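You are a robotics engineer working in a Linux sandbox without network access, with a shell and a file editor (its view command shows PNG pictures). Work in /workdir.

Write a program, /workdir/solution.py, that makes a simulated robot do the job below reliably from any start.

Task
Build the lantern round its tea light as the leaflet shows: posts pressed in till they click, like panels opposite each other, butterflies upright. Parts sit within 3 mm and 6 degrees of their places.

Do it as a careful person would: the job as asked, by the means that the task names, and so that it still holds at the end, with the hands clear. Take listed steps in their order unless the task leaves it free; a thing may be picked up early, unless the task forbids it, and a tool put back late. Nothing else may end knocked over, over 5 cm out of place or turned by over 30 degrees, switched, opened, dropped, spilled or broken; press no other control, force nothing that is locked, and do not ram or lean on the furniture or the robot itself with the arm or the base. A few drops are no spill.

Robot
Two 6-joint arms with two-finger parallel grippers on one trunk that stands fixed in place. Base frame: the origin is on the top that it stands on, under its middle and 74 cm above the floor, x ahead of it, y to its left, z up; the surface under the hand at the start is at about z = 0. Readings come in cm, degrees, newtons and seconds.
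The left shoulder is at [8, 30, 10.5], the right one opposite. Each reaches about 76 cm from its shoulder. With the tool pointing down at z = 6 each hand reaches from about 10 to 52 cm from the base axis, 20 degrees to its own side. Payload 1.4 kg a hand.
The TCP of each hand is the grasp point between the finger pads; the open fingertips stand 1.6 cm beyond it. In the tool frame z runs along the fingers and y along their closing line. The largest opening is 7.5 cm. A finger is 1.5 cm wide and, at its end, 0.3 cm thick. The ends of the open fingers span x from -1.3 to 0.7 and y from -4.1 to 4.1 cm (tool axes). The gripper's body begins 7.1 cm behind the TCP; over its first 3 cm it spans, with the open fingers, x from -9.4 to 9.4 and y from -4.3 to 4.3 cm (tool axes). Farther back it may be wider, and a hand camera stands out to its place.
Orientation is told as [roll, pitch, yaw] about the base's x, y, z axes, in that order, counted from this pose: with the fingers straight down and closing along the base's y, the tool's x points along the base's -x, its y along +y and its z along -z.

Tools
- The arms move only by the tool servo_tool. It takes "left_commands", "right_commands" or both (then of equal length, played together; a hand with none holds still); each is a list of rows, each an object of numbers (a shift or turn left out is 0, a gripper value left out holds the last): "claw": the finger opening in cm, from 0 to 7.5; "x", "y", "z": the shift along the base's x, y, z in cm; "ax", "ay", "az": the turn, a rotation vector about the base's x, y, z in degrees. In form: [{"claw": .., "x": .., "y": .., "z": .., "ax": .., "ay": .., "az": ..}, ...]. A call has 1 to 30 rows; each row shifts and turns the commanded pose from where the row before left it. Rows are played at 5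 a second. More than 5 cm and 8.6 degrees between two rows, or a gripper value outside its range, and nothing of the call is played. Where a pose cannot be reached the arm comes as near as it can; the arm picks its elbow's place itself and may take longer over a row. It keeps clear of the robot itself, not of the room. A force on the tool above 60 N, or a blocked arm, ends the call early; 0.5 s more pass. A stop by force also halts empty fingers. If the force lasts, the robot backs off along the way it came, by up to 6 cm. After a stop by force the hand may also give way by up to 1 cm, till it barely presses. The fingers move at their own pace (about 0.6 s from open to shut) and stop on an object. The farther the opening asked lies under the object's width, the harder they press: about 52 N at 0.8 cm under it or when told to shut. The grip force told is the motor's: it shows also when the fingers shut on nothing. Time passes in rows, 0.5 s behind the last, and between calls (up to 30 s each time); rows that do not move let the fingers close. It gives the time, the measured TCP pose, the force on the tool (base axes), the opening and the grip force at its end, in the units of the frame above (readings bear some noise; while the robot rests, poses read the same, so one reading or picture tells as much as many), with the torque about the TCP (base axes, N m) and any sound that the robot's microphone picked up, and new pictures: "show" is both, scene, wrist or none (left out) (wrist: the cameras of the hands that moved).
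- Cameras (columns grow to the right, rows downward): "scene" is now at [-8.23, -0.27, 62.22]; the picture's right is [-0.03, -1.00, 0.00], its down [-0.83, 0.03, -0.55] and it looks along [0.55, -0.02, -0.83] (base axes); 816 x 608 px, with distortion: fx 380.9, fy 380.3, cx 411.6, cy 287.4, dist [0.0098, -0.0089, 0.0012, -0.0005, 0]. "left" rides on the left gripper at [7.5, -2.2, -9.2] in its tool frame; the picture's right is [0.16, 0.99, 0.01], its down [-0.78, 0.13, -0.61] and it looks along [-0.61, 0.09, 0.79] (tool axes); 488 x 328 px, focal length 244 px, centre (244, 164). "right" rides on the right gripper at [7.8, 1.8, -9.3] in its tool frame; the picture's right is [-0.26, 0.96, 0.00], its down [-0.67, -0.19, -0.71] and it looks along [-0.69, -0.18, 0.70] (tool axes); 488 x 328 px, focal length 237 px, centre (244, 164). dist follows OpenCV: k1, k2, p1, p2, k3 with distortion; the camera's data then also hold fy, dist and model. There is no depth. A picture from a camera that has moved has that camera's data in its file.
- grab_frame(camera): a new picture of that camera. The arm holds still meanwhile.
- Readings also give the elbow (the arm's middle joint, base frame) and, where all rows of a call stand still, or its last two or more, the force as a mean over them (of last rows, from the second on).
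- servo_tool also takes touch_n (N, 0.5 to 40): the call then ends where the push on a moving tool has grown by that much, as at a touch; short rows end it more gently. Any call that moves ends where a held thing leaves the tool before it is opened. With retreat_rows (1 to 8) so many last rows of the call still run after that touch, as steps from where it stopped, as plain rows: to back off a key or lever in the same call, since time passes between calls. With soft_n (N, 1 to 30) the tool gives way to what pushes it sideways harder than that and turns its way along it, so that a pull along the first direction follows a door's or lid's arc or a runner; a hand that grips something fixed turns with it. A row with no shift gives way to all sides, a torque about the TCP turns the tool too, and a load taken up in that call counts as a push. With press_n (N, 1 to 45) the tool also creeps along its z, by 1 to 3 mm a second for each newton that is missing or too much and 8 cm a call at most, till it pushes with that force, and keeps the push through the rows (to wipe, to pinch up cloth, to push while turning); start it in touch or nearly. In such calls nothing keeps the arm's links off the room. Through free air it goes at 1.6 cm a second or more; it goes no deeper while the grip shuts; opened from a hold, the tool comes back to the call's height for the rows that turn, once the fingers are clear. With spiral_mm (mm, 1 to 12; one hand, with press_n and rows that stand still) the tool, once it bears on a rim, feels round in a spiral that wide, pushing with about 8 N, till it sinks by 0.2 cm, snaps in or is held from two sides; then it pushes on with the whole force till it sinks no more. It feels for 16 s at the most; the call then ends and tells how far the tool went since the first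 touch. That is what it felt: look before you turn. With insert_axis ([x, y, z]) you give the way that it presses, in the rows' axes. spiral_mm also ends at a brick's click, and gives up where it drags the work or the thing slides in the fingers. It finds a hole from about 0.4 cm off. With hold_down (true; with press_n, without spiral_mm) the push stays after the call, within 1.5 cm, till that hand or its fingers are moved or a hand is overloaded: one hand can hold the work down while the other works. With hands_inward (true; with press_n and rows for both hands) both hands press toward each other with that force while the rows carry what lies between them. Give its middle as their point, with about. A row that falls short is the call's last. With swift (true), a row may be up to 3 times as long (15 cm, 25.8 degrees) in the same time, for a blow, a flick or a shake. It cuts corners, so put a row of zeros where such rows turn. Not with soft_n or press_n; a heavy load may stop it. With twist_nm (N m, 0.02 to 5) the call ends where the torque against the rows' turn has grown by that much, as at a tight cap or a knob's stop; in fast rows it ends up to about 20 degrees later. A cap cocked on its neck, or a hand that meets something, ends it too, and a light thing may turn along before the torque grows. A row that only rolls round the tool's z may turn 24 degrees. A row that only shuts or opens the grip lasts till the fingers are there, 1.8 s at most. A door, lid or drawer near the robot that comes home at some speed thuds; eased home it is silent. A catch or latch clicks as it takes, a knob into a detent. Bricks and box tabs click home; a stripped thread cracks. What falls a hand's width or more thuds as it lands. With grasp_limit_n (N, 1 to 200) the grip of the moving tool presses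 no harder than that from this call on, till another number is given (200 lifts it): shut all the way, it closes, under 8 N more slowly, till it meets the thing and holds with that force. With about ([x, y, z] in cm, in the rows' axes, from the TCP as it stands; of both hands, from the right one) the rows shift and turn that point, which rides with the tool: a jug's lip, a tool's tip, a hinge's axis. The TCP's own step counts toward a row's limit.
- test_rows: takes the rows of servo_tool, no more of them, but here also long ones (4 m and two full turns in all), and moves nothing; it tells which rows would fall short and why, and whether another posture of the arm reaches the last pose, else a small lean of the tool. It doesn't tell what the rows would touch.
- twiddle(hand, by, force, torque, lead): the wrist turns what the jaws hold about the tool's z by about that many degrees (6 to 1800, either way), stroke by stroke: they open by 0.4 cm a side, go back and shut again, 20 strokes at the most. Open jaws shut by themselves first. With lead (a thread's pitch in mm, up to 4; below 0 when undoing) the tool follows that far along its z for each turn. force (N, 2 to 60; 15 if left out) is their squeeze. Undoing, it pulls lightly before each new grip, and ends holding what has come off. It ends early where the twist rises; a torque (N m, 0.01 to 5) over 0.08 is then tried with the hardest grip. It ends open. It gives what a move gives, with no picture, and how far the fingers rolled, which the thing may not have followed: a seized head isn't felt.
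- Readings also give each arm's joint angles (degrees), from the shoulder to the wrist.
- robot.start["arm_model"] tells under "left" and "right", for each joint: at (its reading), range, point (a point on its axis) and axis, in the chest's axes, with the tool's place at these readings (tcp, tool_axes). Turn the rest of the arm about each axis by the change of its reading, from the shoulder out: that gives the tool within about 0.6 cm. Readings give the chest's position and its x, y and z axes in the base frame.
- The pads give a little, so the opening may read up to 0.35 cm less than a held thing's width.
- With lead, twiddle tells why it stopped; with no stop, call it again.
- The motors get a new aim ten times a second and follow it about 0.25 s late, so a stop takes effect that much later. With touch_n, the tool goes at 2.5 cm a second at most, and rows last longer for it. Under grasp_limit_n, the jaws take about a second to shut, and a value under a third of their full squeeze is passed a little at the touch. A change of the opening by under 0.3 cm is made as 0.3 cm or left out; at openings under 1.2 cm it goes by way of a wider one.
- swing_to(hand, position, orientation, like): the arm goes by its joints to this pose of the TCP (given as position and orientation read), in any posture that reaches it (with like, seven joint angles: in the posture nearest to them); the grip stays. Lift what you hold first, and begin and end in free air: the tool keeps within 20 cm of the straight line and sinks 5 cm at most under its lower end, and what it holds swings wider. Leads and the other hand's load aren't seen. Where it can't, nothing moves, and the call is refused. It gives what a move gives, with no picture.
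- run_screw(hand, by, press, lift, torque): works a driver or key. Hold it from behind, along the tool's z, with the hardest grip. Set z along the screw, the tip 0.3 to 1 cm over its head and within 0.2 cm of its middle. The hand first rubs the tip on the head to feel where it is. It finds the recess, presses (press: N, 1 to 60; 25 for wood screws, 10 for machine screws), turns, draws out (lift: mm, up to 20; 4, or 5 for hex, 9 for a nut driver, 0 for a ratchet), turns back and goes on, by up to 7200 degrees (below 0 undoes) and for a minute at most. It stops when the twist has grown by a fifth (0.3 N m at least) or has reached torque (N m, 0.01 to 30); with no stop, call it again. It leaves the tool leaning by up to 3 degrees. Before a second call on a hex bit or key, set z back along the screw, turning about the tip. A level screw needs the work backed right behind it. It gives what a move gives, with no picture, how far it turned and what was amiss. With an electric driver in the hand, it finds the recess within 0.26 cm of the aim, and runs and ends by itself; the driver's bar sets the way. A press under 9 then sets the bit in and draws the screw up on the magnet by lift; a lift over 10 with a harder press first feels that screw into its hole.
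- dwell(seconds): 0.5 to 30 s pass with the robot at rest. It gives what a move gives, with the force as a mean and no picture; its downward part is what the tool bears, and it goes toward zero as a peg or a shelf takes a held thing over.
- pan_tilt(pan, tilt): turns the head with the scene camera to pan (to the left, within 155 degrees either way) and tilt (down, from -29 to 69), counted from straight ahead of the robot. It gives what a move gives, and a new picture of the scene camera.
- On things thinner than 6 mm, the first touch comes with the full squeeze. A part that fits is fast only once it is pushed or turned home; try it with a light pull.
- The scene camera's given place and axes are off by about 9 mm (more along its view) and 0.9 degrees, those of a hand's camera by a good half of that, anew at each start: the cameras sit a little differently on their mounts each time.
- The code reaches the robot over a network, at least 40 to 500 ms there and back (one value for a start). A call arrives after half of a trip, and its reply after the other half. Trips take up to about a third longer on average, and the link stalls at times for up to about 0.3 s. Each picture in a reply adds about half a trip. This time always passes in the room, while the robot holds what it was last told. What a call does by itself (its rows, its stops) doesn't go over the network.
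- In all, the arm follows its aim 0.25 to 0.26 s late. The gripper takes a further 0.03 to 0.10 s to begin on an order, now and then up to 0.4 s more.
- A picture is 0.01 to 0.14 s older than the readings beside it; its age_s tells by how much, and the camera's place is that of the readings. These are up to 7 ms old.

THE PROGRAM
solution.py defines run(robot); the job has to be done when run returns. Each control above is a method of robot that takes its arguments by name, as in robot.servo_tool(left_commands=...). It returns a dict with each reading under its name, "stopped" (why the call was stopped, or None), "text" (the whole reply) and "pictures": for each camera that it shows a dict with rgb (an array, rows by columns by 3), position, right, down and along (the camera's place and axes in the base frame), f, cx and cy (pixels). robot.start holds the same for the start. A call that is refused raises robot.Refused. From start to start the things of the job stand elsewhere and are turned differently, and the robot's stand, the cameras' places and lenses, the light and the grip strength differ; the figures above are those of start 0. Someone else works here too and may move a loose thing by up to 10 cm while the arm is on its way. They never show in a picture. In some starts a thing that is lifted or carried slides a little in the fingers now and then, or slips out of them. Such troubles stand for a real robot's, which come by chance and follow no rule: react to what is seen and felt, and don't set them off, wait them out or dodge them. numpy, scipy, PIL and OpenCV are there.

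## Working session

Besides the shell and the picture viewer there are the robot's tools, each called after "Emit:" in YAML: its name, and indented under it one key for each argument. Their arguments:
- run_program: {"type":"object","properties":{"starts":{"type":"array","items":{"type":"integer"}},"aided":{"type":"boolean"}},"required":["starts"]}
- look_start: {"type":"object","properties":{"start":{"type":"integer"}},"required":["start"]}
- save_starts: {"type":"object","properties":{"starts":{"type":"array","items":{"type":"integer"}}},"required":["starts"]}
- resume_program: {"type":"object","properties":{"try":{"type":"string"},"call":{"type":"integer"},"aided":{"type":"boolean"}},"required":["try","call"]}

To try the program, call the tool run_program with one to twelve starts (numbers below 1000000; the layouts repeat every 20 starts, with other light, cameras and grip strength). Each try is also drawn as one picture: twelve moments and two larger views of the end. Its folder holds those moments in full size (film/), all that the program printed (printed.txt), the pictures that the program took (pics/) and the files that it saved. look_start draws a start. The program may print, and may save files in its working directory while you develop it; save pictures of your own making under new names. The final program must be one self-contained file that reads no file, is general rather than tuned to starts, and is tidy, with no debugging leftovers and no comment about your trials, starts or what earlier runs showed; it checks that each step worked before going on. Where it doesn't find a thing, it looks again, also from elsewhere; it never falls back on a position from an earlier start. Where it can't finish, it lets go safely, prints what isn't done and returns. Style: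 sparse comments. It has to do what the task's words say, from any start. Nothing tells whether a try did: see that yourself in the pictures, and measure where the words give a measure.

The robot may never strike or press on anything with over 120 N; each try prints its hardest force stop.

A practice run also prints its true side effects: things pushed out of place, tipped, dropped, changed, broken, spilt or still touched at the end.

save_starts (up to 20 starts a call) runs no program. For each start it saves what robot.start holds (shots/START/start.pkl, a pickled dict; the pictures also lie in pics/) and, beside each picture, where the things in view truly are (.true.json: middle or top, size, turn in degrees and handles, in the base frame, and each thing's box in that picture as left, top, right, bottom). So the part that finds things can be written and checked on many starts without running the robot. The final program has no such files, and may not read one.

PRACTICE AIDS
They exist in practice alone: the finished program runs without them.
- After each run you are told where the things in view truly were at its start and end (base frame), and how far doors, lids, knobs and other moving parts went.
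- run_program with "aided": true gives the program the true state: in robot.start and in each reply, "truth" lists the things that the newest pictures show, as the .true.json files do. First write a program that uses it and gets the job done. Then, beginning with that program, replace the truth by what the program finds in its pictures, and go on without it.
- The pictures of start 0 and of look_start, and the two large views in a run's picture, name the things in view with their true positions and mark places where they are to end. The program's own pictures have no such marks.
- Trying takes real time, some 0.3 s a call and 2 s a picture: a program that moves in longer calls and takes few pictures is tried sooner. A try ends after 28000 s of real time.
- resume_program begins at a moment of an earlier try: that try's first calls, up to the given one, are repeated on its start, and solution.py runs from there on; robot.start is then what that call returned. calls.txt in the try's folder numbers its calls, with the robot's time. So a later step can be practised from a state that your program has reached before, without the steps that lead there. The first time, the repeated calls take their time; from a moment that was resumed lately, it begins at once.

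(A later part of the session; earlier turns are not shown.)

```bash
cd /workdir && wc -l src/*.py && cat src/job.py
```

```text
   287 src/arm.py
   164 src/calib.py
    27 src/dev.py
    22 src/drop1.py
    16 src/drop2.py
    49 src/ex1.py
    55 src/ex2.py
    57 src/ex3.py
    12 src/ex4.py
   125 src/exA.py
   127 src/fit.py
   740 src/job.py
   157 src/kin.py
    23 src/kin0.py
     4 src/m1.py
    63 src/m2.py
   128 src/m3.py
   523 src/things.py
   201 src/view.py
  2780 total
# ---------------------------------------------------------------- knowing the bench

MIDDLE = np.array([28.0, 0, 0])
TABLE = (shift([25, 0, -5]), np.array([100, 100, 5]))
TOUCH = (1.2, 1.8, 2.3, 2.3)


def poised(grip):
    return shift(Z * (2.5 - grip[2, 3])) @ grip


def above(boxes, level):
    """The boxes that stand out over the table and over this level."""
    return [(T, half) for T, half in boxes if T[2, 3] + np.abs(T[2, :3]) @ half > max(level, 0.1)]


class Bench:
    """Where the things are, and the ways to look at them."""

    def __init__(self, robot):
        self.robot, self.busy, self.held, self.hold = robot, None, None, np.eye(4)
        self.things = []
        view = View(robot.grab_frame(camera="scene")["pictures"]["scene"])
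        for pan, tilt in ((0, 56), (12, 62), (-12, 50), (0, 66)):
            grid = Grid(view)
            self.mat = upright([0, 0, 0], grid.heading())
            found = grid.locate(inv(self.mat) @ view.T)
            if found:
                break
            view = View(robot.pan_tilt(pan=pan, tilt=tilt)["pictures"]["scene"])
        else:
            raise Failed("the cutting mat is not to be seen")
        self.head = self.mat @ found[0]
        self.arms = [Arm(robot, hand, self.mat) for hand in SIDE]

    def overview(self):
        view = View(self.robot.grab_frame(camera="scene")["pictures"]["scene"])
        view.T = self.head
        trace_view(None, view)
        return view

    def boxes(self, but=None, margin=0.0):
        things = [thing for whole in self.things if whole is not but for thing in (whole, *whole.parts)]
        return [box for thing in things if thing is not but for box in thing.boxes(margin)]

    def obstacles(self, arm, but=None, later=False):
        """What the arm has to keep clear of, now or later, once the other one is parked."""
        other = self.other(arm)
        return [*self.boxes(but), *other.boxes(other.parked if later or other is self.busy else None), *arm.mast, TABLE]

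    def standing(self, margin):
        return [box for whole in self.things for part in whole.parts for box in part.boxes(margin)]

    def forget(self, part):
        for group in (self.things, self.rack.parts, self.lantern.parts):
            if part in group:
                group.remove(part)

    @property
    def free_arms(self):
        return [self.busy] if self.held else [arm for arm in self.arms if not arm.offers]

    def other(self, arm):
        return self.arms[arm is self.arms[0]]

    def park(self, arm):
        if norm(gap(arm.parking, arm.tool)[:3]) > 3 and not arm.offers:
            arm.travel(arm.parking, self.obstacles(arm))

    def engage(self, arm):
        """Clears the other arm out of the way, and calibrates this one on first use."""
        if arm is not self.busy:
            self.park(self.other(arm))
            self.busy = arm
        for turn in (0, 55, -55, 20, -25, 40, -40, 0):
            if arm.model.fixes >= 4:
                return
            arm.travel(self.vantage(arm, apply(self.lantern.T, Z * BASE_TOP), 27, turn, 15, 5), self.obstacles(arm))
            if not arm.look(self.landmark).located:
                self.find_lantern()
        raise Failed(f"the {arm.hand} camera does not find the base")

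    def landmark(self, view):
        """By how many grid cells a view has to be shifted to agree with the base's known place."""
        start = self.lantern.scan([view], 7, [0])[0][1]
        fit = self.lantern.fit([view], start)
        off = (self.lantern.T[:3, 3] - fit.T[:3, 3]) @ self.mat[:3, :3]
        trace("landmark", off, fit.share, fit.count)
        if fit.share < 0.6 or norm(wrap(off, PITCH)) > 0.4:
            return None
        self.close_ups.append(view)
        return self.mat[:3, :3] @ (off - wrap(off, PITCH))

    def vantage(self, arm, point, distance, turn=0, lean=5, room=2.5):
        """A pose from which the hand's camera looks down on the point, past what the hand holds; or None."""
        mount, boxes = arm.model.mount, self.obstacles(arm)
        rays = [mount[:3, :3] @ arm.lens.bearings([arm.lens.w * share, arm.lens.h / 3.8])
                for share in (self.held.windows if self.held else (0.5,))]
        if not rays:
            rays, lean = [unit(apply(self.hold, self.held.cue) - mount[:3, 3])], np.degrees(np.arcsin(self.hold[2, 0]))
        ways = [(abs(a) / 25 + abs(b) / 10 + abs(c) / 3, a, b, c) for a in (0, 25, -25, 50, -50, 80, -80, 110, -110)
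                for b in (0, 10, -10, 20, -20, 30, -30, -42) for c in (0, 3, -3, 7, 12)]
        best = (1.0, None)
        for (_, a, b, c), ray in product(sorted(ways), rays):
            T = tool_pose(point, arm.bearing(point) + turn + a, lean + b)
            T = T @ shift(-mount[:3, 3] - ray * (distance + c))
            q = arm.model.joints(T)
            if joint_room(q) > 3 and abs(q[0]) < 115:
                best = max(best, (arm.room(q, boxes), T), key=first)
                if best[0] > room:
                    break
        return best[1]

    def close_up(self, point, distance, turn=0, arm=None):
        favoured = arm or self.arms[int(point[1] < 0)]
        for arm in sorted(self.free_arms, key=lambda arm: arm is not favoured):
            if self.vantage(arm, point, distance, turn) is not None:
                self.engage(arm)
                arm.travel(self.vantage(arm, point, distance, turn), self.obstacles(arm))
                return arm.look()
        raise Failed("no hand camera can get a view")

    def outlooks(self):
        """Views of the whole bench, from ever more places."""
        yield self.overview()
        for arm in self.arms:
            self.park(arm)
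        yield self.overview()
        if not self.held and any(arm.model.fixes >= 4 for arm in self.arms):
            spots = MIDDLE + [[-8, -22, 0], [7, -24, 0], [-8, 0, 0], [10, -4, 0], [-6, 20, 0], [8, 16, 0]]
            for spot in (self.lantern.T[:3, 3], *spots):
                if self.in_sight(spot, 30):
                    yield self.close_up(spot, 30)

    def in_sight(self, point, distance, turn=0):
        return any(self.vantage(arm, point, distance, turn) is not None for arm in self.free_arms)

    def candidates(self, thing, view, z, least):
        """The likeliest places of the thing; only what was dropped may lie on or against another thing."""
        leaflets = [other for other in self.things if isinstance(other, Leaflet)]
        others = self.boxes(thing)
        if isinstance(thing, Part) and thing.origin is not None:
            view.cover(self.standing(0.15) + [box for leaflet in leaflets for box in leaflet.boxes()])
            others, least = [], 0.9 * least
        found = thing.scan([view], 38, count=12, T=upright(MIDDLE + Z * z, heading(thing.T)))
        found = [(score, T) for score, T in found if clearance(T[None, :3, 3] * [1, 1, 0.4], others)[0] > 1.5
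                 and all(apply(inv(leaflet.T), T[:3, 3])[0] < 0 for leaflet in leaflets)]
        trace("candidates", thing.name, [(round(float(s), 2), *T[:2, 3].round().tolist()) for s, T in found[:4]])
        return [T for score, T in found[:4] if score > least]

    def find_lantern(self):
        for view in self.outlooks():
            for T in self.candidates(self.lantern, view, 0, 0.3):
                fit = self.lantern.fit([view], T, scaling=1e-5 if self.close_ups else 0.04)
                trace("lantern", fit.share, fit.count, fit.k)
                if fit.share > 0.72:
                    self.lantern.move(fit.T)
                    self.lantern.k = fit.k
                    return
        raise Failed("the base is not to be found")

    def find_rack(self):
        for view in self.outlooks():
            for T in self.candidates(self.rack, view, 0, 0.42):
                self.rack.move(T)
                return view
        raise Failed("the rack is not to be found")

    def find_loose(self, *guises):
        """Finds a part that may be anywhere, makes sure of it from close by, and gives the guise that fits."""
        for view in self.outlooks():
            for part in guises:
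                for part.T in self.candidates(part, view, part.level * part.k, part.likely)[:2]:
                    self.forget(part)
                    self.things.append(part)
                    middle = part.T[:3, 3] - Z * min(part.height / 2, 2.7)
                    for turn in (30, -30):
                        if self.in_sight(middle, 23, turn):
                            part.sighting = self.close_up(middle, 23, turn)
                            if part.spot(part.sighting, 3, self.standing(0.05)):
                                return part
                    self.forget(part)
        raise Failed(f"the {guises[0].name} is not to be found")

    def survey(self):
        self.lantern, self.close_ups = Lantern(np.eye(4)), []
        leaflet = Leaflet(shift(MIDDLE + X * 17))
        score, leaflet.T = leaflet.scan([self.overview()], 24)[0]
        self.things = [leaflet] * bool(score > 0.42)
        self.find_lantern()
        self.things.append(self.lantern)
        k = self.lantern.k
        self.rack, self.tea_light, self.roof = Rack(np.eye(4), k), TeaLight(np.eye(4), k), Roof(np.eye(4), k)
        self.rack.stock(self.find_rack())
        self.things.append(self.rack)
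        for self.roof.T in self.candidates(self.roof, self.overview(), Roof.level * k, Roof.likely)[:1]:
            self.things.append(self.roof)
        self.engage(self.arms[1])
        k = self.lantern.fit(self.close_ups[-3:], scaling=0.02).k
        trace("scale", self.lantern.k, k, [part.name for part in self.rack.parts])
        for thing in (self.lantern, self.rack, self.tea_light, self.roof, *self.rack.parts):
            thing.T[2, 3] *= k / thing.k
            thing.k = k

    def track(self, view, hiding=(), least=0.0):
        """Follows the lantern's small shifts, if over the least; tells whether the view shows it about there."""
        lantern = self.lantern
        start = upright(lantern.T[:3, 3] * [1, 1, 0], heading(lantern.T))
        spread = (0.3, 0.3, 0.002 if view.located else 0.1, 0.01, 0.01, 1.5)
        fit = lantern.fit([view], start, [*self.boxes(lantern, 0.1), *hiding], spread, (5, 3, 2, 1.5, 1.5))
        if fit.share < 0.6:
            start = lantern.scan([view], 2, range(-8, 9, 2), T=start)[0][1]
            other = lantern.fit([view], start, [*self.boxes(lantern, 0.1), *hiding], spread)
            fit = max(fit, other, key=lambda f: f.share)
        off = gap(fit.T, lantern.T)
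        trace("track", view.located, fit.share, fit.count, off[[0, 1, 2, 5]])
        if fit.share < 0.5 or fit.count < 20:
            return False
        if norm(off * [1, 1, 0, 0, 0, 0.1]) >= least:
            lantern.move(fit.T)
        return True

    def in_the_way(self, tool, margin=0.15):
        return self.held.boxes(margin, tool @ self.hold) if self.held else []


# ---------------------------------------------------------------- building


class Builder(Bench):
    def strain(self, arm, poses, boxes, openings):
        """How awkward these poses are for the arm."""
        joints = [arm.model.joints(T) for T in poses]
        free = min(map(joint_room, joints))
        room = min(arm.room(q, boxes, openings, False) for q in joints) if free > 2.5 else 0
        stretch = norm(poses[0][:2, 3] - [6, 30 * arm.side]) / 40
        refusals = sum(np.exp(-(norm(joints[0] - q) / 10) ** 2) for q in arm.refused)
        cost = 0.06 * max(0, 9 - free) ** 2 + 10 * max(0, 0.9 - room) ** 2 + stretch ** 2 + refusals
        return np.inf if room < 0.15 else cost

    def facing(self, arm, part, grip, seat):
        """The best of the seat's like turns, with its cost."""
        boxes, rise = self.obstacles(arm, part, later=True), max(2.5 - grip[2, 3], part.rise + 1.5)
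        ways = []
        for turn, early in product(part.alike, part.glides):
            T = self.lantern.T @ seat @ turn @ grip
            cost = self.strain(arm, [shift(Z * early) @ T, shift(Z * rise) @ T], boxes, (part.width, part.opening))
            if cost < np.inf and isinstance(part, Post):
                cost += 2 * arm.hampered(T, (inv(grip) @ part.foot)[:3, 3])
            ways.append((cost + early + (early > 0), seat @ turn))
        return min(ways, key=first)

    def taking(self, arm, part, grip, boxes):
        """The best of the part's like turns to take it by, with its cost."""
        return min(((self.strain(arm, [part.T @ turn @ grip, part.T @ turn @ poised(grip)], boxes, [part.opening]), turn)
                    for turn in part.alike), key=first)

    def plan(self, part, seat, arms=None, extra=()):
        """The cost, arm, turn of the part's frame and grip that leave the most room."""
        best = (np.inf,)
        for arm in arms or self.free_arms:
            boxes = [*self.obstacles(arm, part), *extra]
            for effort, grip in sorted(part.grips(), key=first):
                effort += 0.7 * (arm is not self.busy)
                corners = apply(inv(grip), part.outline())
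                if effort > best[0] or corners[:, 2].min() < -6.2 or not arm.frames(apply(inv(grip), part.cue), 22):
                    continue
                cost, turn = self.taking(arm, part, grip, boxes)
                if effort + cost < best[0]:
                    best = min(best, (effort + cost + self.facing(arm, part, grip, seat)[0], arm, turn, grip), key=first)
        return best

    def choose(self, parts, seat):
        for _ in range(2):
            plan, part = min(((self.plan(part, seat), part) for part in parts), key=lambda p: p[0][0])
            if len(plan) == 1:
                raise Failed(f"no arm can bring the {part.name} to its place")
            _, arm, turn, grip = plan
            ready = arm.model.fixes >= 4
            self.engage(arm)
            if ready:
                break
        trace("PLAN", part.name, plan[0], arm.hand, grip[:3, 3], np.degrees(np.arcsin(grip[0, 2])))
        part.T = part.T @ turn
        return arm, part, grip

    def approach(self, arm, part, grip):
        """Sets the open fingers round the part, once the hand's camera has seen it there; tells whether they got there."""
        arm.claw = part.opening
        for _ in range(3):
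            arm.travel(part.T @ poised(grip), self.obstacles(arm))
            if not part.confirm(arm.look(), self.boxes(part, 0.05)):
                raise Failed(f"the {part.name} is no longer where it was")
            miss = gap(part.T @ poised(grip), arm.tool)
            if norm(miss[:2]) < 0.8 and norm(miss[3:]) < 5:
                break
< truncated lines 318-463 >
...orce)
            if left() > max(height, -0.2) + 0.6:
                return False
        return True

    def click(self, arm, point, travel):
        """Pushes ever harder till the fingers slip or the part is heard to snap in; tells whether it was."""
        q, level = arm.reach(shift(-Z * travel) @ arm.tool), apply(arm.tool, point)[2] - travel
        for force in range(6, 55, 6):
            if arm.clicked or apply(arm.tool, point)[2] < level - 0.4 - 0.02 * force or not arm.bear(q, point, force):
                break
        arm.relax()
        return arm.clicked

    def push_down(self, part, seat):
        """Presses a standing part home with the shut fingertips; tells whether it clicked."""
        top, tip, ways = part.T[:3, 3], np.array([0.45, 0, 1.6]), []
        for arm, turn, lean in product(self.arms, (0, 40, -40), (4, 10, 18, 26, 34)):
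            T = upright(top + Z * 0.3, arm.bearing(top) + turn) @ pinch([0, 0, 0], lean, tip)
            cost = self.strain(arm, [T, shift(Z * 1.5) @ T], self.obstacles(arm, part), [0])
            if cost < np.inf:
                ways.append((cost + 3 * arm.hampered(T, tip) + lean / 15 + abs(turn) / 80 + (arm is not self.busy), arm, T))
        if not ways:
            return False
        _, arm, T = min(ways, key=first)
        self.engage(arm)
        arm.grip(0)
        arm.travel(shift(Z * 1.2) @ T, self.obstacles(arm))
        for _ in range(2):
            arm.look()
            arm.trim(T, tip, (0.05, 0.05, 0.12, 2, 2, 3))
        arm.heard = ""
        arm.nod(TOUCH)
        self.click(arm, tip, apply(arm.tool, tip)[2] - seat[2, 3])
        arm.line(shift(Z * 1.5) @ T)
        return arm.clicked

    def seated(self, arm, part, seat):
        """Measures the part against its place, from up to three sides."""
        views, needed = [], 1 + isinstance(part, TeaLight)
        model = part.held() if isinstance(part, TeaLight) else part
        for turn in (None, 40, -40, 0):
            views.append(arm.look() if turn is None else self.close_up(part.T[:3, 3] - Z * 2, 24, turn, arm))
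            self.track(views[-1])
            place = self.lantern.T @ seat
            fit = model.fit(views[-needed:], place, self.boxes(part, 0.05), part.play)
            off = gap(inv(place) @ fit.T, np.eye(4))
            off[2] = max(off[2], 0)
            trace("SEATED", part.name, turn, fit.share, fit.count, off)
            if len(views) >= needed and part.convinces(fit, views[-1]) and norm(off[:3]) < 0.28 and norm(off[3:]) < 5:
                return True
        return False

    def stations(self, giver, lying, grip):
        """Poses in which the giver can hold the part out in free air, the easiest for both arms first."""
        taker, part, ways = self.other(giver), lying.part, []
        for x, y, z, yaw, slope in product((18, 26, 34), range(-20, 21, 8), (9, 13, 17), range(0, 360, 20), (90, 70, 50)):
            T = pose(rot(Z * yaw) @ rot(-Y * slope), [x, y, z])
            free = joint_room(giver.model.joints(T @ grip))
            if free > 7:
                grips = [T @ lying.standing @ turn @ poised(pinch(-Z, 15)) for turn in part.alike]
                free = min(free, 18, max(joint_room(taker.model.joints(G)) for G in grips))
                if free > 5:
                    ways.append((abs(y) / 8 - free - slope / 10, T))
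        boxes = self.obstacles(giver, lying, later=True)
        for _, T in sorted(ways, key=first):
            if min(giver.room(giver.reach(T @ grip), boxes, [lying.opening], False),
                   clearance(apply(T, lying.outline()), boxes).min()) > 2:
                yield T

    def plan_offer(self, lying, seat):
        """The arm, turn and grip that pick a lying part up, and its pose for the hand-over, if there is one."""
        part, picks, level = lying.part, [], lying.T[2, 3] - lying.height + 0.3
        for giver, turn, (effort, grip) in product(self.arms, lying.alike, lying.grips()):
            poses = [lying.T @ turn @ shift(Z * z) @ grip for z in (0, lying.lift)]
            cost = self.strain(giver, poses, above(self.obstacles(giver, lying), level), [lying.opening])
            if cost < np.inf:
                picks.append((effort + cost, giver, turn, grip))
        if not picks:
            raise Failed(f"the {lying.name} lies where it cannot be picked up")
        tried, best = [], (np.inf, *min(picks, key=first)[1:], None)
        for cost, giver, turn, grip in sorted(picks, key=first):
            tried.append((giver, grip[1, 1] > 0))
            if tried.count(tried[-1]) in (1, 3, 6) and cost + 4 < best[0]:
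                for station in islice(self.stations(giver, lying, grip), 0, 18, 3):
                    part.T = station @ lying.standing
                    giving = giver.boxes(giver.reach(station @ grip), lying.width)
                    taking = self.plan(part, seat, [self.other(giver)], giving)[0]
                    best = min(best, (cost + taking, giver, turn, grip, station), key=first)
        return best[1:]

    def retrieve(self, part, seat):
        """Finds a part that has fallen over; unless it leans steeply, one hand holds it out for the other."""
        lying = part.lying = part.lying or part.fallen()
        for arm in self.arms:
            if arm.model.fixes < 4:
                self.engage(arm)
        if self.find_loose(lying, *[part] * isinstance(part, Post)) is part:
            return
        for turn in (-35, 35):
            view = self.close_up(lying.T[:3, 3], 23, turn)
            if lying.confirm(view, self.standing(0.05)):
                lying.sighting = view
        part.T, part.spread, part.sighting = lying.T @ lying.standing, (0.5, 0.5, 0.2, 4, 4, 4), None
        self.forget(lying)
        if self.plan(part, seat)[0] < np.inf:
            self.things.append(part)
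            return
        self.things.append(lying)
        giver, turn, grip, station = self.plan_offer(lying, seat)
        lying.T = lying.T @ turn
        self.engage(giver)
        self.take(giver, lying, grip)
        if station is None:
            self.set_down(giver, lying)
            raise Failed(f"the {lying.name} could not be handed over as it lay")
        trace("OFFER", giver.hand, round(grip[1, 1]), round(np.degrees(np.arcsin(grip[0, 2]))), station[:3, 3], round(np.degrees(np.arcsin(station[2, 0]))))
        giver.travel(station @ inv(self.hold), self.obstacles(giver))
        part.T = giver.tool @ self.hold @ lying.standing
        self.things.append(part)
        self.held, giver.offers = None, lying
        for turn in (0, 40, -40):
            view = self.close_up(part.T[:3, 3], 18, turn)
            if part.spot(view, 2, self.standing(0.05)):
                part.sighting = view
                return
        raise Failed(f"the {part.name} is not to be seen in the other hand")

    def release(self, giver):
        giver.grip(giver.offers.opening)
        giver.offers, giver.load = None, np.zeros((0, 3))
        if joint_room(giver.model.joints(giver.tool @ shift(-Z * 3))) > 1:
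            giver.line(giver.tool @ shift(-Z * 3))
        giver.travel(giver.parking, self.obstacles(giver) + self.busy.boxes())

    def source(self, parts):
        """Those of the parts that a close look finds in the rack or the lantern, as they stand now."""
        parts = [part for part in parts if part in self.rack.parts + self.lantern.parts]
        for turn in (0, 0, 40, -40) * bool(parts):
            middle = np.mean([part.T[:3, 3] for part in parts], 0)
            view = self.close_up(middle, 21, turn, None if turn else self.busy)
            found = [part for part in parts if part.spot(view, part.span, self.boxes(part, 0.05))]
            if found:
                return found
            if parts[0].origin is None:
                self.find_rack()
        return []

    def fetch(self, parts, seat):
        found = self.source(parts)
        if not found:
            self.forget(parts[0])
            if isinstance(parts[0], (Post, Panel)):
                self.retrieve(parts[0], seat)
            else:
                self.find_loose(parts[0])
        self.take(*self.choose(found or parts[:1], seat))

    def put(self, arm, part, seat):
        """Brings the held part home and lets go; gives the seat, turned as the part is."""
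        self.inspect(arm, part)
        seat = self.facing(arm, part, inv(self.hold), seat)[1]
        self.enter(arm, part, seat)
        if isinstance(part, Post):
            part.clicked = self.click(arm, (self.hold @ part.foot)[:3, 3], (arm.tool @ self.hold)[2, 3] - seat[2, 3])
        self.placed, part.T = part, self.lantern.T @ seat
        self.lantern.parts.append(part)
        self.let_go(arm, part)
        return seat

    def finish(self, arm, part, seat):
        """Makes sure that the part is home; one that lies amiss is left to be taken again."""
        seated = self.seated(arm, part, seat)
        if isinstance(part, Post):
            if seated and not part.clicked:
                part.clicked = self.push_down(part, seat)
                if not part.clicked:
                    raise Failed("the post did not click")
            seated = part.clicked
        if not seated:
            self.placed = None
            raise Failed(f"the {part.name} is not in its place")

    def back_off(self, seat=None):
        """Notes where a part that has slipped out is likeliest to be, and brings the hands back to a plain state."""
        arm, part = self.busy, self.held
        arm.relax()
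        if part and arm.opening < 0.3 * part.width:
            self.held, arm.load = None, np.zeros((0, 3))
            if isinstance(part, Lying):
                self.things.append(part)
            elif seat is not None and norm((arm.tool @ self.hold - self.lantern.T @ seat)[:2, 3]) < 4:
                self.placed, part.T = part, self.lantern.T @ seat
                self.lantern.parts.append(part)
            elif isinstance(part, (Post, Panel)):
                part.T = part.origin
                self.rack.parts.append(part)
        for _ in range(6):
            higher = shift(Z * 2) @ arm.tool
            if arm.room(arm.q, [*self.boxes(), TABLE]) > 1.2 or joint_room(arm.model.joints(higher)) < 1:
                break
            arm.line(higher)
        for giver in self.arms:
            if giver.offers:
                self.engage(giver)
                self.forget(giver.offers.part)
                self.held, giver.offers = giver.offers, None
                return self.back_off()
        if isinstance(self.held, Lying):
            self.set_down(arm, self.held)

    def build_in(self, parts, seat):
        """Builds one of the parts in, and takes the work up again where something goes wrong."""
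        self.placed = None
        for attempt in range(9):
            try:
                if attempt:
                    self.back_off(seat)
                if self.held and attempt % 4 == 3:
                    self.set_down(self.busy, self.held, self.held.origin)
                if not self.held and not self.placed:
                    fresh = [part for part in parts if part.origin is None]
                    stray = [part for part in parts if part.origin is not None]
                    self.fetch(fresh or stray if attempt % 3 == 2 else stray[-1:] or fresh, seat)
                if self.held:
                    seat = self.put(self.busy, self.held, seat)
                return self.finish(self.busy, self.placed, seat)
            except (Failed, self.robot.Refused) as trouble:
                trace("TROUBLE", trouble)
                reason = str(trouble)
        raise Failed(reason)

    def panel_steps(self):
        """Gives each panel its side, like ones opposite, as suits the arms best."""
        panels = sorted(self.rack.parts, key=lambda part: part.colour != "teal")
        sides = [upright([0, 0, 0], yaw) @ shift(np.array([0, SOCKET, BASE_TOP + Panel.height]) * self.lantern.k)
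                 for yaw in (0, 90, 180, 270)]
        costs = np.array([[min(99, self.plan(panel, side)[0]) for side in sides] for panel in panels])
        orders = [np.array([a, a + 2, a + b, a + b + 2]) % 4 for a in range(4) for b in (1, 3)]
        order = min(orders, key=lambda order: np.sum(costs[range(4), order] ** 2))
        return [([panel], sides[k]) for panel, k in zip(panels, order)]

    def steps(self):
        k = self.lantern.k
        yield [self.tea_light], shift(Z * (BASE_TOP + TeaLight.height) * k)
        sockets = [shift((corner * SOCKET + Z * POST_TOP) * k) for corner in CORNERS]
        posts = [part for part in self.rack.parts if isinstance(part, Post)]
        for socket in sorted(sockets, key=lambda T: -norm((self.lantern.T @ T)[:2, 3] - [0, 20])):
            yield [post for post in posts if post not in self.lantern.parts], socket
        yield from self.panel_steps()
        yield [self.roof], shift(Z * (POST_TOP - Roof.rise + Roof.height) * k)

    def build(self, to_do):
        self.survey()
        for parts, seat in self.steps():
            self.build_in(parts, seat)
            to_do.remove(parts[0].name)
            trace("DONE", parts[0].name, self.busy.reply["t"])

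    def set_down(self, arm, part, *places):
        """Sets the held part down at one of the places, or else on a free spot."""
        grip, boxes = inv(self.hold), above(self.obstacles(arm), 0)
        spots = [MIDDLE + [x, y * arm.side, part.height + 0.1] for y in range(-6, 36, 6) for x in (-12, -6, 2, 10)]
        free = [upright(spot, arm.bearing(spot) + turn) for spot in spots for turn in (0, 80, -80)
                if clearance(spot[None] * [1, 1, 0], boxes)[0] > 7]
        for part.T in (*places, *free):
            if self.strain(arm, [part.T @ grip, shift(Z * part.lift) @ part.T @ grip], boxes, [part.opening]) < np.inf:
                break
        arm.travel(shift(Z * part.lift) @ part.T @ grip, self.obstacles(arm))
        for height in (0.7, 0.5):
            arm.look()
            arm.trim(shift(Z * part.lift * height) @ part.T @ grip, (self.hold @ part.foot)[:3, 3], part.leeway)
        arm.line(part.T @ grip, 0.3)
        (self.rack.parts if isinstance(part, (Post, Panel)) else self.things).append(part)
        self.let_go(arm, part)

    def leave(self):
        if self.busy:
            self.back_off()
            if self.held:
                self.set_down(self.busy, self.held, self.held.origin)
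            self.park(self.busy)


def run(robot):
    to_do = ["tea light"] + ["post"] * 4 + ["teal panel"] * 2 + ["purple panel"] * 2 + ["roof"]
    builder = None
    try:
        builder = Builder(robot)
        builder.build(to_do)
    except (Failed, robot.Refused) as trouble:
        print(f"Stopped: {trouble}. Not built in: {', '.join(to_do)}.")
    try:
        if builder:
            builder.leave()
    except (Failed, robot.Refused) as trouble:
        print(f"The hands are not cleared away: {trouble}.")
    if not to_do:
        print("The lantern is built.")
```

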